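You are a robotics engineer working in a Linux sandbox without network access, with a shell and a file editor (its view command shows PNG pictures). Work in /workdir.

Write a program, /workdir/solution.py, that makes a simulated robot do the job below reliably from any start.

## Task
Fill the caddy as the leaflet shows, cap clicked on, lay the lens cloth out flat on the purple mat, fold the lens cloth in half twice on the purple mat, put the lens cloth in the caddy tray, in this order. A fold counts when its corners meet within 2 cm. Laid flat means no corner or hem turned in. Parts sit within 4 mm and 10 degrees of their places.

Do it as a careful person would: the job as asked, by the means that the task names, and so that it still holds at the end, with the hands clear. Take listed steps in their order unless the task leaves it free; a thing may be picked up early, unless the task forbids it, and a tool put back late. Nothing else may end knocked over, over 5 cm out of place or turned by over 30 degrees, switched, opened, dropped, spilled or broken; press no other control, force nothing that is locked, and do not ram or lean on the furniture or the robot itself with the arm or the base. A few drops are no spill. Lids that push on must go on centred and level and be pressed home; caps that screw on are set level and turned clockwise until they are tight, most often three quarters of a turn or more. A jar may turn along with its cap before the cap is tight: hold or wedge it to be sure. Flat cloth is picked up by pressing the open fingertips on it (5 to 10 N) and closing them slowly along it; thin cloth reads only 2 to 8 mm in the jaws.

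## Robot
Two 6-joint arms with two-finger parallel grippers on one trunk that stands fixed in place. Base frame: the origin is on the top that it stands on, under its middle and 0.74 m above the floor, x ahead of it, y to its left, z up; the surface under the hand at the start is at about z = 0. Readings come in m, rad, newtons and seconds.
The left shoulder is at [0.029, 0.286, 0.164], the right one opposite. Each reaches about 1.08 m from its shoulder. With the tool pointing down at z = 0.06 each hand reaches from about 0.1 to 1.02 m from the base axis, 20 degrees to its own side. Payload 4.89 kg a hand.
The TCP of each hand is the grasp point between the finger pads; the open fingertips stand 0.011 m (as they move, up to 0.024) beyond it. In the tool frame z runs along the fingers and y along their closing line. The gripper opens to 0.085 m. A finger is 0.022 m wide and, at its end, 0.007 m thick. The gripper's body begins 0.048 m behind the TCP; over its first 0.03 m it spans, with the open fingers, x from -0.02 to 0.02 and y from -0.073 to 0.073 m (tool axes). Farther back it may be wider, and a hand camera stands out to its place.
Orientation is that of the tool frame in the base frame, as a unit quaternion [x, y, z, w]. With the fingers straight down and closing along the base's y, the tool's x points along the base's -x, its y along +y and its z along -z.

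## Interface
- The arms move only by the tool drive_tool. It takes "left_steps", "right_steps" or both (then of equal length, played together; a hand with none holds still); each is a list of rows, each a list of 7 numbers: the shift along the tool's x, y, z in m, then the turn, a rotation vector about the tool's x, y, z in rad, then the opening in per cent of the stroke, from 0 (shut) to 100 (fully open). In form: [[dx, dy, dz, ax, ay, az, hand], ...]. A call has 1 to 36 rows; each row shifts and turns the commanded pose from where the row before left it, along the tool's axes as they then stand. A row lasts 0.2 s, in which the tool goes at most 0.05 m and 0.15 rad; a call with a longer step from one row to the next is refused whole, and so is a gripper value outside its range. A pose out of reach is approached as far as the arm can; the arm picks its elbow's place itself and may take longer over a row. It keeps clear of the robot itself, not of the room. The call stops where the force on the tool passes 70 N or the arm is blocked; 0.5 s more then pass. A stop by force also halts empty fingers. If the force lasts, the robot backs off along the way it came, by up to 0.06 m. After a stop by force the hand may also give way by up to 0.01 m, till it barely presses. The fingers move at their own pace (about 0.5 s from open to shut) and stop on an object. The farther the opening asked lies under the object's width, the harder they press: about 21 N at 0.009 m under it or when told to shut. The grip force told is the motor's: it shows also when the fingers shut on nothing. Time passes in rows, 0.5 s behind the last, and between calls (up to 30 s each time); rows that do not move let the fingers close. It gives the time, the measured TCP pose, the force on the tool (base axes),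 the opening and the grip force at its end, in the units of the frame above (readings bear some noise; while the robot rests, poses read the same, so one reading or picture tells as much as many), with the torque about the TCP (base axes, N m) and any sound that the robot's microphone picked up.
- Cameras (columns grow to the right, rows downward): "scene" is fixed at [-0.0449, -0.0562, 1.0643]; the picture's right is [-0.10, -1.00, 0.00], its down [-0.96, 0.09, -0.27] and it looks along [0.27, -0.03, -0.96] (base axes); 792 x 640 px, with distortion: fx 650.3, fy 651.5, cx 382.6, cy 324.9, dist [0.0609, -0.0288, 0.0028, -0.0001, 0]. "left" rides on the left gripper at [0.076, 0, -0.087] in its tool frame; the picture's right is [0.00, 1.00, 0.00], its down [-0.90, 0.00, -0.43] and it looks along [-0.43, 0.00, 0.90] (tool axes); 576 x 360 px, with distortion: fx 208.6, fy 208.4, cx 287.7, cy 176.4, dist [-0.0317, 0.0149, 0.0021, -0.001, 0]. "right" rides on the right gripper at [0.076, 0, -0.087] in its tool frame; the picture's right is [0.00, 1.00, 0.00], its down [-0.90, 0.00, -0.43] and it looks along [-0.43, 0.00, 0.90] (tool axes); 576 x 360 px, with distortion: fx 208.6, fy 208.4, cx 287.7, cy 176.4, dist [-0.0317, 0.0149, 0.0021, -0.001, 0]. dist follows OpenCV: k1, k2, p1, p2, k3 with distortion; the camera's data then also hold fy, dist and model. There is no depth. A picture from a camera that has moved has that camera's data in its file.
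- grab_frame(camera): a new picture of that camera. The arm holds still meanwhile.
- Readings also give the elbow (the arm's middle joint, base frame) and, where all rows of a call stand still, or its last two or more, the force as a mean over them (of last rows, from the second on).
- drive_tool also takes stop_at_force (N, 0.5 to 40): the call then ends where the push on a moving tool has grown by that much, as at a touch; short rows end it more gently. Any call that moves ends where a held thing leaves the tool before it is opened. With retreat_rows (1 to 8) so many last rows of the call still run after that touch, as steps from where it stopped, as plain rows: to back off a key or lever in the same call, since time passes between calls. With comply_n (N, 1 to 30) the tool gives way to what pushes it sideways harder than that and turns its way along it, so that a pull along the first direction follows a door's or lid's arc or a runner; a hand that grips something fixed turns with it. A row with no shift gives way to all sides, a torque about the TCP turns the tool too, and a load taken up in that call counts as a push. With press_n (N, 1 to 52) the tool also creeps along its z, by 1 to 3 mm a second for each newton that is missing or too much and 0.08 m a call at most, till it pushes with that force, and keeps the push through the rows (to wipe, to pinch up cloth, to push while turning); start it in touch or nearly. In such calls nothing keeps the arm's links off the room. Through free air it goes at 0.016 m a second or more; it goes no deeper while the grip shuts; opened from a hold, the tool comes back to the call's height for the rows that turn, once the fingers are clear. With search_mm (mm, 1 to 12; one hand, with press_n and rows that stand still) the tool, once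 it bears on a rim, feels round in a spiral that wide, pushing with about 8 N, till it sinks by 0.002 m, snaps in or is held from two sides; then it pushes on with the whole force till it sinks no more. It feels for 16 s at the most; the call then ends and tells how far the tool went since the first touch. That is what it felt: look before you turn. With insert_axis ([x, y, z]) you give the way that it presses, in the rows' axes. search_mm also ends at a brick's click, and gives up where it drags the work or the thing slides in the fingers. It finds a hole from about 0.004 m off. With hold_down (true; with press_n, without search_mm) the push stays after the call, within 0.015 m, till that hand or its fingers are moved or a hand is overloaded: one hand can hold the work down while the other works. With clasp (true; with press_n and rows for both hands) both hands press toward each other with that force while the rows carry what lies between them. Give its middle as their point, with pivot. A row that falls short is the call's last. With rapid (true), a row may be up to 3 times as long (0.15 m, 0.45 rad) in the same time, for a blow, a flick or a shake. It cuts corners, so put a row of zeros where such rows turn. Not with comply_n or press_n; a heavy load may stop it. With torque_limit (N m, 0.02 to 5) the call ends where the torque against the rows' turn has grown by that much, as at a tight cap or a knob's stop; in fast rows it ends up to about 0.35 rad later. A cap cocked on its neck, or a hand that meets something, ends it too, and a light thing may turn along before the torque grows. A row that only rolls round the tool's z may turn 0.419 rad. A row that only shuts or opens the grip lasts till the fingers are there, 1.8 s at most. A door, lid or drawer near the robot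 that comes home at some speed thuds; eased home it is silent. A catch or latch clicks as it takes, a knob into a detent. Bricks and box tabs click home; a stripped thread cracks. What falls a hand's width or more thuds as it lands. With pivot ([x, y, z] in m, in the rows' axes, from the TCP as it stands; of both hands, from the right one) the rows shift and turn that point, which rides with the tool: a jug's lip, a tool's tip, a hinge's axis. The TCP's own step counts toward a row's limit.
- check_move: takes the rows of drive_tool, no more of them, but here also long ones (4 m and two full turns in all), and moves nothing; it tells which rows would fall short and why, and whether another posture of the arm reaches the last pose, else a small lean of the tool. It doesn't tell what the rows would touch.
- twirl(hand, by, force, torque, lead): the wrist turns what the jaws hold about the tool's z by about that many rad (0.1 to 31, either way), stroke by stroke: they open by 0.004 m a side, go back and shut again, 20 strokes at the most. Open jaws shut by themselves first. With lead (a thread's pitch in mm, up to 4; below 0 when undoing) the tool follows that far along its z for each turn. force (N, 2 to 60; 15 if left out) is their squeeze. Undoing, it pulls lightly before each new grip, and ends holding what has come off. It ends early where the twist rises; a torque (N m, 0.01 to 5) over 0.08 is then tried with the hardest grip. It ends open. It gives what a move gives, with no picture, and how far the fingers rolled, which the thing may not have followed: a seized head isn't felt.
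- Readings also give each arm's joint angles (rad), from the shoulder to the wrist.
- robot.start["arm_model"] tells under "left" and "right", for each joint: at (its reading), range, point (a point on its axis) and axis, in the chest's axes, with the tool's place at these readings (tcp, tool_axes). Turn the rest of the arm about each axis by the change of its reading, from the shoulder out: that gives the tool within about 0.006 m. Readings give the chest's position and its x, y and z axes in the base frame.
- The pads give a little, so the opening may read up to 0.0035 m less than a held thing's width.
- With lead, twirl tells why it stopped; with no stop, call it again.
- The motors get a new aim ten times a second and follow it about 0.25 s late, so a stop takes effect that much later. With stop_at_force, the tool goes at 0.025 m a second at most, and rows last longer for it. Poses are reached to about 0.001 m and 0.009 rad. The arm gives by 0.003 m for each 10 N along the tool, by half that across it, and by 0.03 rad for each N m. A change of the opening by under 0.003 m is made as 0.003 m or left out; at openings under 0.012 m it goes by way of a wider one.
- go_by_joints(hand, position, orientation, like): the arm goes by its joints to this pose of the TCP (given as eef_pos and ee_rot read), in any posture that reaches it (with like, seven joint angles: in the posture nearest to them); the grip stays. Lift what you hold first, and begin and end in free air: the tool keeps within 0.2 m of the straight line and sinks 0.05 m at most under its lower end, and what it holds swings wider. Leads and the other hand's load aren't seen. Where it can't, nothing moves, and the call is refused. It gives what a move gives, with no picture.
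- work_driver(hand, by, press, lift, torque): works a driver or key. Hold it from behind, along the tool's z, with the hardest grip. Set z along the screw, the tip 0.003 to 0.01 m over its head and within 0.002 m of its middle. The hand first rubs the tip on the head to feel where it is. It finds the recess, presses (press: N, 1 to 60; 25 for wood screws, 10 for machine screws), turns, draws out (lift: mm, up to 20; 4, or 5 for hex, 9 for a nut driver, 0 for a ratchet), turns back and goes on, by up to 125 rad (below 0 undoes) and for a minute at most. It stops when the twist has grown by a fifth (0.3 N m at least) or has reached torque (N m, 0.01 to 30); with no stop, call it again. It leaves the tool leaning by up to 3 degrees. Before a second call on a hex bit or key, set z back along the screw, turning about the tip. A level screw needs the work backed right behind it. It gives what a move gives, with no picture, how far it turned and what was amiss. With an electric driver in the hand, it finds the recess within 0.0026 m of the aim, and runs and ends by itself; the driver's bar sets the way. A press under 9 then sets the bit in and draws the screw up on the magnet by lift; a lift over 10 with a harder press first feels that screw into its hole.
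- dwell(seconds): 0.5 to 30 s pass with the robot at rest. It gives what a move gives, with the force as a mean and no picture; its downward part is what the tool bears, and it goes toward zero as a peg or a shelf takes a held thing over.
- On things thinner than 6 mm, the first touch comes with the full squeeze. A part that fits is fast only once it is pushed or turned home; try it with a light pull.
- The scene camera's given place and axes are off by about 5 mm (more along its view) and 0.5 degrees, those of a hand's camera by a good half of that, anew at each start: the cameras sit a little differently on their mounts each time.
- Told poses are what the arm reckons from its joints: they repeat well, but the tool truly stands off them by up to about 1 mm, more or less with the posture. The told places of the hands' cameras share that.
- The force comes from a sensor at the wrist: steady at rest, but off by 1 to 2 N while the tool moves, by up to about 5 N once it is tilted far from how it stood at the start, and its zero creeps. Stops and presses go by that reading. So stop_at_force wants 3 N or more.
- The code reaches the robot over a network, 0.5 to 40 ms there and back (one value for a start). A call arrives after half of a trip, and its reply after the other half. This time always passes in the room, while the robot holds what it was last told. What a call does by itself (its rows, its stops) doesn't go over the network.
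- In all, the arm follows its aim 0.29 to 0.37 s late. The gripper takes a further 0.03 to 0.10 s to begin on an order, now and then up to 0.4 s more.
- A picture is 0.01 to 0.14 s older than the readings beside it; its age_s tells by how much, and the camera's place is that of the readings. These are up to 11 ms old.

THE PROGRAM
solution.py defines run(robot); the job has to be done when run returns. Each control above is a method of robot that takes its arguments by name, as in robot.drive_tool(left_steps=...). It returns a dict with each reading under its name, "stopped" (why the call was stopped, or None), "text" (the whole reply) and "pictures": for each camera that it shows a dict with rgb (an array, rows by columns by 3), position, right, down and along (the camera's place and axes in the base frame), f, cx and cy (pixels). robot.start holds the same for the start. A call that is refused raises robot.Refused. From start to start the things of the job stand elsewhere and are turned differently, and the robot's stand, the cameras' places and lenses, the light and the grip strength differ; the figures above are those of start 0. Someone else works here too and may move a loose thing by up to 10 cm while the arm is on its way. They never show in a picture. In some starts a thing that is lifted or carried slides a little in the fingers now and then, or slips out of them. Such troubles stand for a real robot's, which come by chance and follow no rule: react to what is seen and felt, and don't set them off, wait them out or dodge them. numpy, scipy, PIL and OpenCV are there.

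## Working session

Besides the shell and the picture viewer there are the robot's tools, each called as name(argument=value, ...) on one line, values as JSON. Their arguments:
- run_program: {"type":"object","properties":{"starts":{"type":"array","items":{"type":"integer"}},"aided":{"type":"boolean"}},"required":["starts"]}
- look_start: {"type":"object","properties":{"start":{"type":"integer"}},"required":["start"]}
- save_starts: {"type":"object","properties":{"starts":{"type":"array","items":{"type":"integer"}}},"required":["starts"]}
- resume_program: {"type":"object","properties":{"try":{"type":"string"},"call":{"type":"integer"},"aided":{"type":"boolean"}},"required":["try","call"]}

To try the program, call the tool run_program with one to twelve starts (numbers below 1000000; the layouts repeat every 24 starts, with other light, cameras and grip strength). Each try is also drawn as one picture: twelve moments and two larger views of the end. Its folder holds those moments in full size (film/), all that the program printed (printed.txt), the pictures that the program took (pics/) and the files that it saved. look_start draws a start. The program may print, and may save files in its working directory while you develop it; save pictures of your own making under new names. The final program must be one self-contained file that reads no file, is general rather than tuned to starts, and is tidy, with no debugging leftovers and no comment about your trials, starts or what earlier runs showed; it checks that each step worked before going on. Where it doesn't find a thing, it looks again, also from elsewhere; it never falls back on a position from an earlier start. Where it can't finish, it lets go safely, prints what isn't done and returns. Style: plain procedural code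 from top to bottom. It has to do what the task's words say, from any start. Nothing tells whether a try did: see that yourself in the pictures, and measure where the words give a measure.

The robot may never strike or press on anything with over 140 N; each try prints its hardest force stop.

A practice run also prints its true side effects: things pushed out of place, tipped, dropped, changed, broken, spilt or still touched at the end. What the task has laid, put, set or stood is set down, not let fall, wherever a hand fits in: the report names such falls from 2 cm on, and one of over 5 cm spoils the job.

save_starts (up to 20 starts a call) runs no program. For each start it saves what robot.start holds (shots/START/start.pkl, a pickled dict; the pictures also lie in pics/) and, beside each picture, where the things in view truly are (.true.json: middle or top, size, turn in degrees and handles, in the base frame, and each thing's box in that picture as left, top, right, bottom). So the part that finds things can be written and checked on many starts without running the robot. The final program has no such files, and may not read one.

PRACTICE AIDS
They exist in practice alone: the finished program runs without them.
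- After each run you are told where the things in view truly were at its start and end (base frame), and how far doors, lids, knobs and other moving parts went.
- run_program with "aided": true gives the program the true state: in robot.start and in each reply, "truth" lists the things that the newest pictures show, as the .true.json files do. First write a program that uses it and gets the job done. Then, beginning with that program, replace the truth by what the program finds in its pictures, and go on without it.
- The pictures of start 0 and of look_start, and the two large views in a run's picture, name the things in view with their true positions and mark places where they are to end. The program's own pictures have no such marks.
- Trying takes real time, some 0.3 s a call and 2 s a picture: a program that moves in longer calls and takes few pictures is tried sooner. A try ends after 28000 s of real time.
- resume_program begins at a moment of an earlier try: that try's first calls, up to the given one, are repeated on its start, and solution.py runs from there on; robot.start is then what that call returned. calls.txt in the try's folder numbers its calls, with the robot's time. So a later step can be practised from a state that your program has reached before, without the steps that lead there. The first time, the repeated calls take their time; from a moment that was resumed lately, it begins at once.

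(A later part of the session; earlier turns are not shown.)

```bash
cd /workdir && cat src/motion.py src/cam.py src/see.py src/room.py
```

```text
from itertools import product

import cv2
import numpy as np
from scipy import ndimage
from scipy.optimize import least_squares
from scipy.spatial.transform import Rotation

HANDS = ("left", "right")
OTHER = {"left": "right", "right": "left"}
SIDE = {"left": 1.0, "right": -1.0}
STROKE = 0.085
ARM_OFFSET = 0.134      # the tool stands this far beside the plane of the arm
ROLL_RANGE = 2.98
DOWN = np.diag([-1.0, 1.0, -1.0])

S = {}                  # the robot, its last readings and what is known of the room


class Trouble(Exception):
    """A step could not be done."""


# ---------------------------------------------------------------- geometry

def unit(v):
    v = np.asarray(v, float)
    return v / max(np.linalg.norm(v), 1e-12)


def wrap(a):
    return (a + np.pi) % (2 * np.pi) - np.pi


def way(angle):
    return np.array([np.cos(angle), np.sin(angle)])


def angle_of(v):
    return float(np.arctan2(v[1], v[0]))


def across(v):
    return np.array([-v[1], v[0]])


def at(xy, z):
    return np.array([xy[0], xy[1], z], float)


def dist(a, b):
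    return float(np.linalg.norm(np.asarray(a, float) - np.asarray(b, float)))


def pose(p, heading, lean=(0.0, 0.0)):
    """A tool pose: place, the way the hand camera faces, and the way the fingers lean (rad)."""
    return np.array([p[0], p[1], p[2], heading, lean[0], lean[1]], float)


def axes_of(q):
    tilt = Rotation.from_rotvec([q[5], -q[4], 0.0])
    return (tilt * Rotation.from_rotvec([0.0, 0.0, q[3]])).as_matrix() @ DOWN


def arm_bearing(hand, p):
    d = np.asarray(p[:2]) - S["base"][hand]
    return angle_of(d) + SIDE[hand] * np.arcsin(min(1.0, ARM_OFFSET / np.linalg.norm(d)))


def unwound(hand, q):
    """The same pose, its heading within the half turn either side of the arm's bearing."""
    q = np.array(q, float)
    bearing = arm_bearing(hand, q[:3] - 0.242 * axes_of(q)[:, 2])
    q[3] = bearing + wrap(q[3] - bearing)
    return q


def roll_of(hand, q):
    return wrap(q[3] - arm_bearing(hand, q[:3] - 0.242 * axes_of(q)[:, 2]))


# ---------------------------------------------------------------- readings and moves

def note(reply):
    S["last"] = {**S.get("last", {}), **reply}
    S["snapped"] = S.get("snapped", False) or "snap" in reply["text"].partition("heard:")[2]
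    return reply


def tool_frame(hand):
    r = S["last"]
    return np.array(r[hand + "_eef_pos"]), Rotation.from_quat(r[hand + "_ee_rot"]).as_matrix()


def here(hand):
    p, m = tool_frame(hand)
    z = m[:, 2]
    lean = unit(z[:2]) * np.arccos(np.clip(-z[2], -1, 1))
    level = Rotation.from_rotvec([-lean[1], lean[0], 0.0]).as_matrix() @ m
    return unwound(hand, pose(p, angle_of(-level[:, 0]), lean))


def width(hand):
    return S["last"][hand + "_gripper_width"]


def force(hand):
    return np.array(S["last"][hand + "_force"], float)


def rows_between(hand, poses, openings):
    p, m = tool_frame(hand)
    rows = []
    for q, opening in zip(poses, openings):
        n = axes_of(q)
        turn = Rotation.from_matrix(m.T @ n).as_rotvec()
        grip = float(np.clip(100 * opening / STROKE, 0, 100))
        rows.append([float(v) for v in (*(m.T @ (q[:3] - p)), *turn, grip)])
        p, m = q[:3], n
    return rows


def leg_rows(a, b, step):
    turn = np.hypot(b[3] - a[3], dist(a[4:], b[4:]))
    return max(1, int(np.ceil(max(dist(a[:3], b[:3]) / step, turn / min(0.14, step * 6)))))


def drive(routes, step=0.045, grip=None, hold=0, **options):
    """Lead the hands along their lists of poses, leg by leg together, and then stand for some rows."""
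    tracks = {h: [here(h)] for h in routes}
    for leg in zip(*routes.values()):
        goals = {h: unwound(h, q) for h, q in zip(routes, leg)}
        n = max(leg_rows(tracks[h][-1], goals[h], step) for h in routes)
        for h in routes:
            tracks[h] += list(np.linspace(tracks[h][-1], goals[h], n + 1)[1:])
    tracks = {h: t[1:] + [t[-1]] * hold for h, t in tracks.items()}
    for h in routes:
        if grip is not None:
            S["grip"][h] = grip[h] if isinstance(grip, dict) else grip
    total = len(next(iter(tracks.values())))
    reply = None
    for i in range(0, total, 36):
        steps = {h + "_steps": rows_between(h, t[i:i + 36], [S["grip"][h]] * 36) for h, t in tracks.items()}
        reply = note(S["robot"].drive_tool(**steps, **options))
        if reply["stopped"]:
            break
    return reply


def go(hand, *poses, **options):
    return drive({hand: list(poses)}, **options)


def still(hands, openings, **options):
    """Rows that stand still while the fingers follow the openings."""
    steps = {}
    for h in hands:
        own = openings[h] if isinstance(openings, dict) else openings
        steps[h + "_steps"] = [[0.0] * 6 + [float(np.clip(100 * o / STROKE, 0, 100))] for o in own]
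        S["grip"][h] = own[-1]
    return note(S["robot"].drive_tool(**steps, **options))


def shifted(hand, d):
    q = here(hand)
    q[:3] += d
    return q


def at_height(q, z):
    q = np.array(q, float)
    q[2] = z
    return q


def shortfall(routes):
    """What the robot says against these routes, or an empty text."""
    steps = {}
    for h, poses in routes.items():
        track = [here(h)]
        for q in poses:
            track += list(np.linspace(track[-1], unwound(h, q), 1 + min(3, 36 // len(poses)))[1:])
        steps[h + "_steps"] = rows_between(h, track[1:], [S["grip"][h]] * 36)
    text = S["robot"].check_move(**steps)["text"]
    return text if "fall short" in text else ""


def begin(robot):
    S.clear()
    S["robot"] = robot
    note(robot.start)
    S["base"] = {h: np.array([0.06, 0.42 * SIDE[h]]) for h in HANDS}
    S["mount"] = {h: np.zeros(6) for h in HANDS}
    S["gain"], S["parts"], S["feet"], S["done"], S["missed"] = {}, {}, {}, [], []
    S["grip"] = {h: STROKE if width(h) > 0.08 else (0.0 if width(h) < 0.012 else width(h)) for h in HANDS}


def detour(hand, a, b):
    """Poses from a to b that pass in front of the pole and round the arm's own base."""
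    a, b = unwound(hand, a), unwound(hand, b)
    for middle, radius in ((S["base"][hand], 0.3), (np.zeros(2), 0.12)):
        run = b[:2] - a[:2]
        t = (middle - a[:2]) @ run / max(run @ run, 1e-9)
        if 0.1 < t < 0.9 and dist(a[:2] + t * run, middle) < radius - 0.01 and np.linalg.norm(run) > 0.1:
            bearings = [angle_of(q[:2] - middle) for q in (a, b)]
            via = (a + b) / 2
            via[:2] = middle + way(np.mean(bearings)) * np.clip(np.mean([dist(q[:2], middle) for q in (a, b)]), radius + 0.04, 0.42)
            via[3] += wrap((roll_of(hand, a) + roll_of(hand, b)) / 2 - roll_of(hand, via))
            return detour(hand, a, via) + detour(hand, via, b)
    return [b]


def route_to(hand, goal, height):
    """Up to the height, across, and down to the goal."""
    start = here(hand)
    first, last = at_height(start, max(start[2], height)), at_height(goal, max(goal[2], height))
    if dist(start[:2], goal[:2]) < 0.01:
        return [last, goal] if abs(wrap(start[3] - goal[3])) > 0.1 else [goal]
    return [first] * bool(first[2] > start[2] + 0.01) + detour(hand, first, last) + [goal] * bool(last[2] > goal[2])


def travel(hand, goal, height=0.15, **options):
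    return go(hand, *route_to(hand, goal, height), **options)


def park(hand):
    """Swing the arm out to its own side, as far as there is room, to leave the table to the other one."""
    goal = pose([-0.1, 0.92 * SIDE[hand], 0.42], 2.1 * SIDE[hand])
    if "mat" not in S or SIDE[hand] * (goal[1] - S["mat"][1]) > 1.05:
        goal = pose([0.48, 0.45 * SIDE[hand], 0.42], 0.2 * SIDE[hand])
    if dist(here(hand)[:3], goal[:3]) > 0.02:
        travel(hand, goal, 0.3, step=0.049)


def in_reach(hand, xy):
    base = S["base"][hand]
    run = np.asarray(xy[:2]) - base
    past_pole = np.clip(-base @ run / (run @ run), 0, 1)
    return (0.29 < np.linalg.norm(run) < 0.87 and dist(xy[:2], S["base"][OTHER[hand]]) > 0.15
            and np.linalg.norm(base + past_pole * run) > 0.045)



# ---------------------------------------------------------------- cameras

def lens(pic):
    k = np.array([[pic["f"], 0, pic["cx"]], [0, pic.get("fy", pic["f"]), pic["cy"]], [0, 0, 1.0]])
    return k, np.asarray(pic.get("dist", np.zeros(5)), float)


def camera_axes(pic):
    return np.array([pic["right"], pic["down"], pic["along"]], float)


def project(pic, points):
    """Pixels of points in the base frame; far outside the picture for what the camera cannot see."""
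    k, (k1, k2, p1, p2, k3) = lens(pic)
    c = (np.asarray(points, float) - pic["position"]) @ camera_axes(pic).T
    depth = np.maximum(c[..., 2], 1e-6)
    x, y = c[..., 0] / depth, c[..., 1] / depth
    r2 = np.minimum(x * x + y * y, 4.0)
    radial = 1 + r2 * (k1 + r2 * (k2 + r2 * k3))
    u = k[0, 0] * (x * radial + 2 * p1 * x * y + p2 * (r2 + 2 * x * x)) + k[0, 2]
    v = k[1, 1] * (y * radial + p1 * (r2 + 2 * y * y) + 2 * p2 * x * y) + k[1, 2]
    return np.where((r2 < 4.0)[..., None], np.stack([u, v], -1), -1e4)


def rays(pic, pixels):
    k, d = lens(pic)
    pixels = np.asarray(pixels, float).reshape(-1, 1, 2)
    n = cv2.undistortPoints(pixels, k, d).reshape(-1, 2) if len(pixels) else np.zeros((0, 2))
    return np.c_[n, np.ones(len(n))] @ camera_axes(pic)


def sample(image, pixels, outside=0.0):
    uv = np.asarray(pixels, np.float32)
    return cv2.remap(image, uv[..., 0], uv[..., 1], cv2.INTER_LINEAR, borderValue=(outside,) * 4)


def plan_grid(middle, half, cell):
    xs = np.arange(-half[0], half[0], cell) + middle[0]
    ys = np.arange(-half[1], half[1], cell) + middle[1]
    return np.stack(np.meshgrid(xs, ys, indexing="ij"), -1)


def from_above(pic, image, grid, z):
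    """The image as it falls on the level z, at the places of the grid."""
    return sample(image, project(pic, np.dstack([grid, np.full(grid.shape[:2], z)])))

def remounted(pic, mount):
    """The picture with its camera's place and axes corrected by a shift and a turn in the camera's axes."""
    axes = camera_axes(pic)
    right, down, along = Rotation.from_rotvec(mount[3:]).as_matrix().T @ axes
    return {**pic, "position": np.asarray(pic["position"]) + mount[:3] @ axes,
            "right": right, "down": down, "along": along}


def in_sight(pixels):
    """Which pixels of a hand camera lie in the picture and beside the open fingers."""
    u, v = np.abs(pixels[..., 0] - 288), pixels[..., 1]
    limit = np.where(u < 50, 280, 194 + 0.5 * np.maximum(0, u - 100))
    return (u < 284) & (v > 3) & (v < limit)


# ---------------------------------------------------------------- colours

def channels(pic, blur=0.8):
    return cv2.split(cv2.GaussianBlur(pic["rgb"] * pic.get("gain", np.ones(3, np.float32)), (0, 0), blur) + 4)


def grey_gain(pic):
    """The gain of each channel that makes the bare table grey."""
    c = pic["rgb"][:200].reshape(-1, 3).astype(np.float32) + 1
    pale = (c.max(1) < 1.5 * c.min(1)) & (c[:, 1] > 0.97 * np.sqrt(c[:, 0] * c[:, 2])) & (c[:, 1] > 70)
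    return np.median(c[pale, 1:2] / c[pale], axis=0) if pale.any() else np.ones(3, np.float32)


def purple(pic):
    r, g, b = channels(pic)
    return ((g < 0.9 * np.sqrt(r * b)) & (b > 1.05 * r) & (r > 0.88 * g) & (g > 35)).astype(np.float32)


def teal(pic):
    r, g, b = channels(pic)
    return ((r < 0.75 * g) & (b > 0.9 * g) & (b < 1.3 * g) & (g > 30)).astype(np.float32)


def yellow(pic):
    r, g, b = channels(pic)
    return ((b < 0.48 * np.minimum(r, 1.15 * g)) & (g > 35) & (g > 0.76 * r)).astype(np.float32)


def green(pic):
    r, g, b = channels(pic, 0.6)
    return np.clip((g / np.maximum(r, b) - 1.06) / 0.2, 0, 1) * (g > 30)


def blue(pic):
    """Blue, but for the blend that shows where the caddy meets the mat."""
    r, g, b = channels(pic, 0.6)
    blend = ndimage.maximum_filter(purple(pic), 5) * ndimage.maximum_filter(teal(pic), 5) * (b < 2 * r)
    return np.clip((b / r - 1.16) / 0.4, 0, 1) * (g > r + 0.12 * (b - r)) * (g < r + 0.65 * (b - r)) * (b > 30) * (1 - blend)


def largest(mask):
    labels, count = ndimage.label(mask)
    return labels == 1 + np.argmax(np.bincount(labels.ravel())[1:]) if count else mask


def outline_of(mask, grid):
    contours = cv2.findContours(mask.astype(np.uint8), cv2.RETR_EXTERNAL, cv2.CHAIN_APPROX_NONE)[0]
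    c = max(contours, key=len)[:, 0]
    return grid[c[:, 1], c[:, 0]]


# ---------------------------------------------------------------- fitting edges

def placed(place, points):
    """Points given in a thing's own axes, in the base frame; place is x, y and turn."""
    u = way(place[2])
    points = np.asarray(points, float)
    return place[:2] + points[..., :1] * u + points[..., 1:2] * across(u)


def within(place, size, points, margin=0.0):
    """Whether the points lie inside the rectangle at this place, by at least the margin."""
    own = placed(np.array([0, 0, -place[2]]), np.asarray(points) - place[:2])
    return np.all(np.abs(own) < np.asarray(size) / 2 - margin, axis=-1)


def box_edge(middle, size, margin, gap):
    """Points on a rectangle's sides, with their outward normals."""
    points, normals = [], []
    for axis in (0, 1):
        run = np.arange(margin - size[1 - axis] / 2, size[1 - axis] / 2 - margin + 1e-9, gap)
        for sign in (-1, 1):
            n = np.eye(2)[axis] * sign
            points.append(middle + n * size[axis] / 2 + run[:, None] * np.eye(2)[1 - axis])
            normals.append(np.tile(n, (len(run), 1)))
    return np.vstack(points), np.vstack(normals)


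def ring_edge(middle, diameter):
    normals = way(np.linspace(0, 2 * np.pi, 24, endpoint=False)).T
    return middle + normals * diameter / 2, normals


def edge_pixels(pic, image, points, normals, z, reach):
    """Where the image falls most steeply along each normal, and whether that is a clear edge."""
    steps = np.linspace(-reach, reach, 41)
    line = points[:, None] + steps[:, None] * normals[:, None]
    level = np.broadcast_to(np.reshape(z, (-1, 1)), line.shape[:2])
    pixels = project(pic, np.dstack([line, level]))
    fall = -ndimage.gaussian_filter1d(sample(image, pixels), 1.5, axis=1, order=1, mode="nearest")
    peak = fall.max(1)
    weight = np.maximum(fall - 0.6 * peak[:, None], 0) * (np.abs(np.arange(41) - fall.argmax(1)[:, None]) < 8)
    offset = (weight @ steps) / np.maximum(weight.sum(1), 1e-9)
    seen = in_sight(pixels).all(1)
    clear = seen & (np.abs(offset) < 0.8 * reach) & (peak > 0.3 * np.percentile(np.append(peak[seen], 0), 75))
    return project(pic, np.c_[points + offset[:, None] * normals, level[:, 0]]), clear


def edge_misses(pic, pixels, points, normals, z):
    """How far, in pixels, the seen edge lies from the model's."""
    r = rays(pic, pixels)
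    depth = (z - pic["position"][2]) / r[:, 2]
    hits = pic["position"][:2] + r[:, :2] * depth[:, None]
    return ((hits - points) * normals).sum(1) * pic["f"] / depth
# ---------------------------------------------------------------- the mat and the caddy

MAT_TOP = 0.002


def mat_edge(mat):
    """The mat's border; mat is x, y, turn, length and width."""
    points, normals = box_edge(np.zeros(2), np.ones(2), 0.06, 0.04)
    return placed(mat[:3], points * mat[3:5]), placed(mat[:3] * [0, 0, 1], normals)


def rough_box(pic, mask, z):
    """Middle, turn and sides of the rectangle round the largest patch of a colour, or None."""
    grid = plan_grid((0.35, -0.2), (0.4, 0.7), 0.004)
    patch = largest(ndimage.binary_opening(from_above(pic, mask, grid, z) > 0.5, iterations=2))
    if patch.sum() * 0.004 ** 2 < 0.01:
        return None
    middle, size, turn = cv2.minAreaRect(outline_of(patch, grid).astype(np.float32))
    quarters = int(np.round(turn / 90))
    return np.array([*middle, np.radians(turn - 90 * quarters), *(size[::-1] if quarters % 2 else size)])


def calibrate(views, mat):
    """Fit the mat and the mounts of both hand cameras to the mat's border in all the views."""
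    def parts(x):
        return x[:5], dict(zip(HANDS, x[5:].reshape(2, 6)))

    def misses(x):
        mat, mounts = parts(x)
        points, normals = mat_edge(mat)
        out = [edge_misses(remounted(pic, mounts[hand]), pixels[ok], points[ok], normals[ok], z[ok]) / 0.4
               for (hand, pic), (pixels, ok, z) in zip(views, found)]
        return np.concatenate(out + [x[5:] / np.tile([0.004] * 3 + [0.006] * 3, 2)])

    x = np.concatenate([mat, S["mount"]["left"], S["mount"]["right"]])
    for reach in (0.02, 0.009, 0.006):
        mat, mounts = parts(x)
        points, normals = mat_edge(mat)
        found = []
        for hand, raw in views:
            pic = remounted(raw, mounts[hand])
            r, g, b = channels(pic, 0.6)
            z = np.where(((pic["position"][:2] - points) * normals).sum(1) > 0, 0.0, MAT_TOP)
            found.append((*edge_pixels(pic, 0.35 * r + 0.65 * b - 1.1 * g, points, normals, z, reach), z))
        fit = least_squares(misses, x, loss="cauchy", x_scale=0.001)
        x = fit.x
    S["mat"], S["mount"] = parts(x)
    return float(np.median(np.abs(fit.fun)) * 0.4)


CADDY_SIZE = np.array([0.251, 0.195])
CADDY_TOP = 0.02
TRAY = np.array([-0.0275, 0.0])
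TRAY_SIDE = 0.183
SEATS = {"brush": np.array([0.094, -0.002]), "tube": np.array([0.094, -0.075]), "bottle": np.array([0.094, 0.075])}


def fit_place(pic, place, edges, reaches):
    """Move a flat model till its edges lie on the picture's; gives the place and the share of edges that fit.

    Each edge is an image that falls outward across it, points, normals, and its heights
    where it faces the camera and where it faces away."""
    for reach in reaches:
        found = []
        for image, points, normals, facing_z, away_z in edges:
            outward = placed(place * [0, 0, 1], normals)
            z = np.where(((pic["position"][:2] - placed(place, points)) * outward).sum(1) > 0, facing_z, away_z)
            pixels, ok = edge_pixels(pic, image, placed(place, points), outward, z, reach)
            found.append((pixels[ok], points[ok], outward[ok], z[ok]))
        pixels, points, outward, z = (np.concatenate(part) for part in zip(*found))
        if len(z) < 12:
            return place, 0.0
        start = place

        def misses(x):
            return np.append(edge_misses(pic, pixels, placed(x, points), outward, z), (x - start) * [20, 20, 2])

        place = least_squares(misses, start, loss="cauchy", f_scale=0.5, x_scale=0.001).x
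    return place, float(np.mean(np.abs(misses(place)[:-3]) < 1.2))


def fit_caddy(pic, place):
    """The caddy's place from its border, its tray and the rims of its empty holes."""
    r, g, b = channels(pic, 0.6)
    border = [(g - r, *box_edge(np.zeros(2), CADDY_SIZE, 0.015, 0.008), 0.0, CADDY_TOP)]
    place = fit_place(pic, place, border, (0.012, 0.006))[0]
    rims = {"tube": ring_edge(SEATS["tube"], 0.0232), "bottle": ring_edge(SEATS["bottle"], 0.0314),
            "brush": box_edge(SEATS["brush"], np.array([0.016, 0.104]), 0.004, 0.004),
            "tray": box_edge(TRAY, np.full(2, TRAY_SIDE), 0.008, 0.006)}
    inner = [(-np.log(g), *rim, CADDY_TOP, CADDY_TOP) for name, rim in rims.items() if name not in S["done"]]
    return fit_place(pic, place, border + inner, (0.0035, 0.0025))


def find_caddy(pic, least=0.6):
    """Note the caddy's place if the picture shows at least this share of it in its own colour."""
    cell, mask, covered = 0.003, teal(pic), yellow(pic)
    grid = plan_grid((0.35, -0.2), (0.4, 0.7), 0.01)
    middle = grid[largest(from_above(pic, mask, grid, CADDY_TOP) > 0.5)]
    best, place = least, None
    for turn in np.arange(-0.6, 0.61, 0.05) if len(middle) else []:
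        grid = placed(np.append(middle.mean(0), turn), plan_grid((0.0, 0.0), (0.24, 0.24), cell))
        pixels = project(pic, np.dstack([grid, np.full(grid.shape[:2], CADDY_TOP)]))
        votes = sample(1.3 * mask + 0.3 * covered - 0.3, pixels) * in_sight(pixels)
        share = ndimage.uniform_filter(votes, np.round(CADDY_SIZE / cell).astype(int), mode="constant")
        if share.max() > best:
            best, place = share.max(), np.append(grid.reshape(-1, 2)[share.argmax()], turn)
    if place is None:
        return False
    place, fitting = fit_caddy(pic, place)
    log("caddy", np.round(place, 4), "%.2f %.2f" % (best, fitting))
    if fitting > 0.6:
        S["caddy"] = place
    return fitting > 0.6


def raw_picture(hand):
    pic = S["robot"].grab_frame(camera=hand)["pictures"][hand]
    if hand not in S["gain"]:
        S["gain"][hand] = grey_gain(pic)
    return {**pic, "gain": S["gain"][hand]}


def look(hand):
    return remounted(raw_picture(hand), S["mount"][hand])


def on_mat(dx, dy):
    return placed(S["mat"][:3], [dx, dy])


def over_mat(points, margin=0.0):
    return within(S["mat"][:3], S["mat"][3:5], points, margin)


def over_tray(points, margin=0.0):
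    return within(np.append(placed(S["caddy"], TRAY), S["caddy"][2]), TRAY_SIDE, points, margin)


def find_mat():
    """Find the mat and the caddy, and calibrate both hand cameras on the mat."""
    park("left")
    for x, y in ((0.36, -0.12), (0.4, -0.4), (0.36, 0.15), (0.46, -0.2)):
        travel("right", pose([x, y, 0.4], 0.0), 0.3)
        first = raw_picture("right")
        mat = rough_box(first, purple(first), MAT_TOP)
        if mat is not None and min(mat[3:]) > 0.3:
            break
    else:
        raise Trouble("the purple mat was not found")
    S["mat"] = mat
    views = [("right", first)]
    for dx, dy, z, heading in ((0.0, -0.02, 0.28, -1.57), (0.12, -0.12, 0.12, 0.0), (0.12, 0.14, 0.12, 1.57), (0.0, 0.0, 0.28, 1.57)):
        travel("right", pose([*on_mat(dx, dy), z], heading), 0.12)
        views.append(("right", raw_picture("right")))
    if calibrate(views, mat) > 0.5:
        raise Trouble("the mat's border does not fit the pictures")
    S["views"] = views
    if not any(find_caddy(remounted(raw, S["mount"]["right"])) for _, raw in views):
        search_caddy()


def search_caddy():
    for dx, dy in ((0.0, -0.25), (0.05, -0.15), (0.05, -0.35)):
        travel("right", pose([*on_mat(dx, dy), 0.36], 0.0), 0.2)
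        if find_caddy(look("right")):
            return
    raise Trouble("the caddy was not found")
```

```bash
cd /workdir && cat src/find.py src/parts.py
```

```text
# ---------------------------------------------------------------- finding the parts

# radius, height, and for the upright parts their coloured bands (colour, from z, to z)
PARTS = {
    "brush": {"radius": 0.0065, "height": 0.013, "grasp": 0.027},
    "tube": {"radius": 0.011, "height": 0.072, "grasp": 0.066, "bands": [(green, 0.005, 0.021), (green, 0.053, 0.063)]},
    "bottle": {"radius": 0.015, "height": 0.099, "grasp": 0.07, "bands": [(blue, 0.051, 0.063)]},
    "cap": {"radius": 0.011, "height": 0.025, "grasp": 0.028, "bands": [(blue, 0.002, 0.025)]},
}


def upright_sightings(pic, name, foot=0.0):
    """Places where a patch of the picture has the colour and the size of the part's band."""
    radius, found = PARTS[name]["radius"], []
    for colour, low, high in PARTS[name]["bands"]:
        weight = colour(pic)
        labels, count = ndimage.label(weight > 0)
        patches = np.arange(1, count + 1)
        weight *= weight > 0.35 * np.append(0, ndimage.maximum(weight, labels, patches))[labels]
        areas = ndimage.sum(weight, labels, patches)
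        middles = np.reshape(ndimage.center_of_mass(weight, labels, patches), (-1, 2))[:, ::-1]
        keep = (areas > 6) & in_sight(middles)
        for area, ray in zip(areas[keep], rays(pic, middles[keep])):
            if ray[2] > -0.2:
                continue
            depth = (foot + (low + high) / 2 - pic["position"][2]) / ray[2]
            slant = unit(ray)
            face = 2 * radius * (high - low) * np.linalg.norm(slant[:2])
            xy = pic["position"][:2] + ray[:2] * depth
            if high < PARTS[name]["height"]:
                xy += 0.95 * radius * unit(ray[:2])
            else:
                face -= np.pi * radius ** 2 * slant[2]
            size = area / (face * (pic["f"] / depth) ** 2 * np.linalg.norm(ray))
            if 0.4 < size < 1.7:
                found.append(np.array([*xy, size]))
    return found


def brush_sightings(pic, middle, half, foot=0.0):
    """Places and turns of a dark bar with a tan tip."""
    cell = 0.002
    grid = plan_grid(middle, half, cell)
    pixels = project(pic, np.dstack([grid, np.full(grid.shape[:2], foot + 0.008)]))
    r, g, b = (sample(c, pixels, 1.0) for c in channels(pic, 0.6))
    seen = in_sight(pixels)
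    bright = ndimage.maximum_filter(cv2.blur(np.maximum(g, b), (3, 3)), 15)
    dark = seen * np.clip((0.62 - np.maximum.reduce([r, g, b]) / bright) / 0.15, 0, 1)
    tan = seen * np.clip((r / b - 1.25) / 0.3, 0, 1) * (r > 1.15 * g)
    cells = np.argwhere((cv2.blur(dark, (3, 3)) > 0.7) & (ndimage.maximum_filter(tan, 45) > 0.5))
    turns = np.radians(np.arange(0, 360, 6))

    def mean_of(image, alongs, acrosses):
        spots = np.array([[placed(np.array([0, 0, turn]), [s, t]) for s in alongs for t in acrosses] for turn in turns])
        index = cells[:, None, None] + np.round(spots / cell).astype(int) + 32
        return np.pad(image, 32)[index[..., 0], index[..., 1]].mean(-1)

    handle, tip = np.linspace(-0.047, 0.019, 7), (0.036, 0.041, 0.046)
    score = (0.7 * (mean_of(dark, handle, (-0.003, 0.003)) - mean_of(dark, handle[::2], (-0.017, 0.017)) / 2
                    - mean_of(dark, (-0.058, 0.028), (0.0,)) / 2)
             + 0.3 * (mean_of(tan, tip, (-0.003, 0.003)) - mean_of(tan, tip, (-0.015, 0.015)) / 2))
    found = []
    for i in sorted(np.flatnonzero(score.max(1) > 0.86), key=lambda i: -score[i].max()):
        if all(dist(grid[tuple(cells[i])], other[:2]) > 0.04 for other in found):
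            found.append(np.array([*grid[tuple(cells[i])], turns[score[i].argmax()], score[i].max()]))
    return found


def fit_brush(pic, place, foot=0.0):
    """The brush's place from the edges of its dark handle."""
    points, normals = box_edge(np.array([-0.014, 0.0]), np.array([0.072, 0.013]), 0.003, 0.002)
    ferrule = normals[:, 0] > 0.5
    edge = (-channels(pic, 0.6)[1], points, normals, foot + np.where(ferrule, 0.013, 0.002), foot + np.where(ferrule, 0.013, 0.011))
    return fit_place(pic, place, [edge], (0.005, 0.003))


def sightings(pic, name, middle, half, foot=0.0):
    if name == "brush":
        return brush_sightings(pic, middle, half, foot)
    return [s for s in upright_sightings(pic, name, foot) if np.all(np.abs(s[:2] - middle) < half)]


def sight_near(pic, name, xy, within, foot=0.0):
    """The part's place in the picture, if it is within that distance of xy."""
    seen = [s for s in sightings(pic, name, xy, (within + 0.07,) * 2, foot) if dist(s[:2], xy) < within]
    if not seen:
        return None
    nearest = min(seen, key=lambda s: dist(s[:2], xy))
    if name == "brush":
        place, share = fit_brush(pic, nearest[:3], foot)
        return place if share > 0.5 else None
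    return np.array([*np.mean([s[:2] for s in seen if dist(s[:2], nearest[:2]) < 0.006], axis=0), 0.0])


def agreed_place(name, views):
    """The place at which the most views show the part, if at least two do."""
    best, place = 1.0, None
    for guess in (s for view in views for s in view):
        alike = [min(view, key=lambda s: dist(s[:2], guess[:2])) for view in views if view]
        alike = [s for s in alike if dist(s[:2], guess[:2]) < 0.009]
        support = sum(min(s[-1], 1.0) for s in alike)
        if len(alike) > 1 and support > best:
            best, place = support, np.array([*np.mean([s[:2] for s in alike], axis=0), guess[2] * (name == "brush")])
    return place


def cloth_cells(pic, z=0.015, cell=0.003):
    """Places in plan that the picture shows covered by the cloth."""
    grid = plan_grid((0.25, -0.1), (0.5, 0.65), cell)
    return grid[largest(from_above(pic, yellow(pic), grid, z) > 0.5)]


def survey_stands():
    """Poses to look from: first across the table beside the mat, then down on the cloth, then from the other sides."""
    for dx, dy, heading in ((0.17, 0.04, 1.57), (0.02, 0.04, 1.57), (-0.12, 0.1, 1.75)):
        yield pose([*on_mat(dx, dy), 0.25], heading, 0.4 * way(heading))
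    if len(S["cloth"]):
        middle = S["cloth"].mean(0)
        for heading, shift in ((2.6, (0.05, 0.0)), (1.6, (0.07, 0.03)), (2.0, (0.09, -0.02))):
            yield pose([*(middle + shift), 0.2], heading)
    for dx, dy, heading in ((0.1, 0.18, 1.0), (0.1, 0.3, -1.57), (-0.1, 0.3, -1.57), (0.05, 0.0, 0.0), (0.0, -0.05, -1.57)):
        yield pose([*on_mat(dx, dy), 0.25], heading, 0.3 * way(heading))


def survey(names):
    """Look over the table, from more places if need be, till the parts are found; gives those that are not."""
    park("left")
    views, missing, S["cloth"] = {name: [] for name in names}, list(names), []
    for count, stand in enumerate(survey_stands()):
        if count >= 3 and shortfall({"right": route_to("right", stand, 0.2)}):
            continue
        travel("right", stand, 0.2, grip=STROKE)
        pic = look("right")
        if count == 2:
            S["cloth"] = cloth_cells(pic)
        for name in missing:
            views[name].append([s for s in sightings(pic, name, on_mat(-0.05, 0.0), (0.38, 0.46))
                                if all(dist(s[:2], seat_of(done)[:2]) > 0.04 for done in S["done"])])
        if count >= 2:
            found = {name: agreed_place(name, views[name]) for name in missing}
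            S["parts"].update({name: place for name, place in found.items() if place is not None})
            missing = [name for name, place in found.items() if place is None]
            if not missing:
                break
    return missing
# ---------------------------------------------------------------- filling the caddy

CARRY = 0.19            # a carried part passes over all the others at this height
FLOORS = {"brush": 0.0155, "tube": 0.004, "bottle": 0.004, "cap": 0.0815}


def jaw_opening(name):
    return 2 * PARTS[name]["radius"] + 0.013


def hand_clearance(q, opening, name=None):
    """The least gap in plan between the hand at this pose and the parts other than the named one."""
    half = opening / 2
    # each block of the hand: height of its underside over the TCP, reach back and ahead, half width
    blocks = [(-0.024, -0.012, 0.012, half + 0.012), (0.008, -0.02, 0.02, half + 0.034),
              (0.04, -0.04, 0.04, half + 0.036), (0.068, -0.1, 0.04, 0.04)]
    gap = 0.015
    for other, place in S["parts"].items():
        if other == name:
            continue
        spine = placed(place, [[s, 0.0] for s in (np.linspace(-0.045, 0.045, 7) if other == "brush" else [0.0])])
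        s, t = (spine - q[:2]) @ way(q[3]), np.abs((spine - q[:2]) @ across(way(q[3])))
        for under, back, ahead, side in blocks:
            if q[2] + under < PARTS[other]["height"] + 0.003:
                out = np.c_[np.maximum(back - s, s - ahead), t - side]
                apart = np.linalg.norm(np.maximum(out, 0), axis=1) + np.minimum(out.max(1), 0)
                gap = min(gap, apart.min() - PARTS[other]["radius"])
    return gap


def cloth_under_fingers(q, name):
    """The share of the fingers' landing places that the cloth covers."""
    if q[2] > 0.06 or not len(S["cloth"]):
        return 0.0
    s, t = (S["cloth"] - q[:2]) @ way(q[3]), (S["cloth"] - q[:2]) @ across(way(q[3]))
    return np.sum((np.abs(s) < 0.013) & (np.abs(t) < jaw_opening(name) / 2 + 0.01)) * 0.003 ** 2 / (0.026 * 0.034)


def grasp_pose(name, place, heading, along=0.0):
    return pose([*placed(place, [along, 0.0]), PARTS[name]["grasp"]], heading)


def viewing_pose(name, grasp):
    back = {"brush": 0.0, "cap": -0.02}.get(name, 0.03)
    return pose([*(grasp[:2] - back * way(grasp[3])), 0.14], grasp[3])


def choose_grasp(hand, name):
    """The heading and the point along the part with the most room, among those that the arm can take."""
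    place = S["parts"][name]
    if name == "brush":
        options = [(place[2] + turn, along) for turn in (0.0, np.pi) for along in (-0.01, 0.005, -0.025)]
    else:
        options = [(heading, 0.0) for heading in np.radians(np.arange(0, 360, 15))]

    def merit(option):
        q = grasp_pose(name, place, *option)
        return (hand_clearance(q, jaw_opening(name), name) - 0.03 * cloth_under_fingers(q, name)
                - 0.001 * abs(roll_of(hand, q)) - 0.1 * abs(option[1] + 0.01))

    for option in sorted(options, key=merit, reverse=True):
        q = grasp_pose(name, place, *option)
        if abs(roll_of(hand, q)) < ROLL_RANGE - 0.1 and not shortfall(
                {hand: route_to(hand, viewing_pose(name, q), 0.14) + [at_height(q, 0.14), q, at_height(q, CARRY)]}):
            return option
    return None


def holds(hand, name):
    return abs(width(hand) - 2 * PARTS[name]["radius"]) < 0.004


def hover_over(hand, name):
    """Come over the part and follow it if it has been moved; gives the grasp pose, or None."""
    park(OTHER[hand])
    option = None
    for _ in range(5):
        old, option = S["parts"][name], option or choose_grasp(hand, name)
        if option is None:
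            return None
        travel(hand, viewing_pose(name, grasp_pose(name, old, *option)), 0.14, grip=STROKE)
        pic = look(hand)
        place = sight_near(pic, name, old[:2], 0.13, S["feet"].get(name, 0.0))
        debug_part(name, old, place)
        if place is None:
            del S["parts"][name]
            return None
        S["parts"][name], S["cloth"] = place, cloth_cells(pic)
        q = grasp_pose(name, place, option[0] + place[2] - old[2], option[1])
        if dist(place[:2], old[:2]) > 0.008 or abs(wrap(place[2] - old[2])) > 0.15:
            option = None
        elif cloth_under_fingers(q, name) < 0.1 or (better := choose_grasp(hand, name)) in (option, None):
            return q
        else:
            option = better
    return q if option else None


def take(hand, name):
    """Pick the part up; gives how it sits in the hand (ahead, slid down, turn), or None."""
    q = hover_over(hand, name)
    if q is None:
        return None
    foot = S["feet"].pop(name, 0.0)
    q[2] += foot
    log("clearance %.3f cloth %.2f" % (hand_clearance(q, jaw_opening(name), name), cloth_under_fingers(q, name)))
    go(hand, at_height(q, 0.14), at_height(q, q[2] + 0.015), grip=jaw_opening(name))
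    go(hand, q, step=0.01)
    still([hand], [0.0, 0.0])
    say("shut")
    if holds(hand, name):
        place = None if name == "brush" else sight_near(look(hand), name, S["parts"][name][:2], 0.02, foot)
        place = S["parts"][name] if place is None else place
        debug_part(name, S["parts"][name], place)
        q = here(hand)
        go(hand, at_height(q, q[2] + 0.025), at_height(q, CARRY))
        if holds(hand, name):
            return np.array([(place[:2] - q[:2]) @ way(q[3]), 0.0, np.pi * np.round((place[2] - q[3]) / np.pi)])
    let_go(hand, name)
    return None


def let_go(hand, name):
    still([hand], [jaw_opening(name)] * 2)
    go(hand, shifted(hand, [0, 0, 0.02]), at_height(here(hand), max(0.15, here(hand)[2] + 0.04)))


def pose_for(name, held, place, foot):
    """The hand's pose that puts the part that it holds at this place."""
    heading = place[2] - held[2] * (name == "brush")
    return pose([*(place[:2] - held[0] * way(heading)), foot + PARTS[name]["grasp"] + held[1]], heading)


def slide_in_hand(pic, hand, name, held):
    """How far an upright part has slid down in the fingers since it was taken."""
    q = here(hand)
    axis = q[:2] + held[0] * way(q[3])
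    best, slide = 0.004, 0.0
    for drop in np.arange(0.0, 0.02, 0.002) if name != "brush" else []:
        place = sight_near(pic, name, axis, 0.015, q[2] - PARTS[name]["grasp"] - drop)
        if place is not None and dist(place[:2], axis) < best:
            best, slide = dist(place[:2], axis), drop
    return slide


def set_aside(hand, name, held):
    """Stand the held part on the mat, where both hands reach it."""
    spots = [on_mat(dx, dy) for dy in (0.1, 0.0) for dx in (0.03, 0.12, -0.06)]
    spot = next(s for s in spots if all(dist(s, p[:2]) > 0.08 for n, p in S["parts"].items() if n != name))
    place = np.array([*spot, -np.pi / 2 * SIDE[hand] + held[2] * (name == "brush")])
    q = pose_for(name, held, place, MAT_TOP)
    travel(hand, at_height(q, q[2] + 0.02), CARRY)
    go(hand, at_height(q, q[2] - 0.003), step=0.004, stop_at_force=3.0)
    let_go(hand, name)
    S["parts"][name] = place * [1, 1, name == "brush"]


def seat_of(name):
    turn = S["caddy"][2] - np.pi / 2 * (name == "brush")
    return np.array([*placed(S["caddy"], SEATS["bottle" if name == "cap" else name]), turn])


def view_caddy(turn=0.0):
    """A picture of the row of seats from in front of it, with the caddy's place brought up to date."""
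    for _ in range(4):
        old = S["caddy"]
        travel("right", pose([*placed(old, [0.13, 0.036 * np.sin(turn)]), 0.15], old[2] + turn), CARRY)
        pic = look("right")
        if not find_caddy(pic, 0.25):
            search_caddy()
        elif dist(old[:2], S["caddy"][:2]) < 0.01:
            return pic
    raise Trouble("the caddy's seats were not found")


def put_in(name, held):
    """Bring the held part over its seat and lower it in; tells whether it went down all the way."""
    rim = FLOORS["bottle"] + PARTS["bottle"]["height"] if name == "cap" else CADDY_TOP
    for _ in range(3):
        pic = view_caddy(-np.pi / 2 - held[2] if name == "brush" else 0.0)
        held[1] = slide_in_hand(pic, "right", name, held)
        log("slide", held)
        q = pose_for(name, held, seat_of(name), FLOORS[name])
        sunk = q[2] + {"brush": 0.003, "cap": 0.016}.get(name, 0.007)
        travel("right", pose_for(name, held, seat_of(name), rim + 0.014), 0.15)
        if not holds("right", name):
            return False
        if not go("right", at_height(q, q[2] - 0.008), step=0.004, stop_at_force=4.0)["stopped"]:
            continue
        say("down")
        touched = here("right")[2]
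        if touched > sunk:
            say("search", still(["right"], [0.0] * 3, press_n=8, search_mm=4))
        if here("right")[2] < max(sunk, touched - 0.012):
            if name == "cap":
                still(["right"], [0.0] * 4, press_n=14)
            return True
    return False


def sits_well(name):
    pic = view_caddy()
    seat = seat_of(name)
    place = sight_near(pic, name, seat[:2], 0.03, FLOORS[name])
    log("sits", name, None if place is None else np.round(1000 * (place - seat)[:2], 1))
    if place is None:
        return False
    S["parts"][name], S["feet"][name] = place, FLOORS[name]
    if name == "brush":
        return dist(place[:2], seat[:2]) < 0.003 and abs(wrap(place[2] - seat[2])) < 0.05
    return dist(place[:2], seat[:2]) < 0.007


def press_cap():
    """Press the cap home with the shut fingertips; tells whether it was heard to snap."""
    top = pose([*seat_of("cap")[:2], FLOORS["cap"] + PARTS["cap"]["height"] + 0.024], S["caddy"][2])
    travel("right", at_height(top, top[2] + 0.02), 0.16, grip=0.0)
    still(["right"], [0.0])
    go("right", at_height(top, top[2] + 0.003), step=0.01)
    for push in (25, 38, 50):
        say("press", still(["right"], [0.0] * 7, press_n=push))
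        if S["snapped"]:
            break
    go("right", at_height(top, 0.17))
    return S["snapped"]


def seat_part(name):
    """One attempt to bring the part to its seat; tells whether it sits there."""
    if name not in S["parts"] and survey([name]):
        draw_out()      # it may lie under the cloth
        if survey([name]):
            raise Trouble(f"the {name} was not found")
    hand = "right" if in_reach("right", S["parts"][name]) else "left"
    held = take(hand, name)
    if held is None:
        return False
    S["snapped"] = False
    if hand == "left" or not put_in(name, held):
        if holds(hand, name):
            set_aside(hand, name, held)
        return False
    let_go(hand, name)
    S["parts"][name], S["feet"][name] = seat_of(name), FLOORS[name]
    S["done"].append(name)
    clicked = name != "cap" or press_cap()
    if not (sits_well(name) and clicked):
        S["done"].remove(name)
    return name in S["done"]


def fill_caddy():
    survey(list(PARTS))
    say("surveyed")
    for name in PARTS:
        if not any(seat_part(name) for _ in range(7)):
            raise Trouble(f"the {name} could not be put in its place")
```

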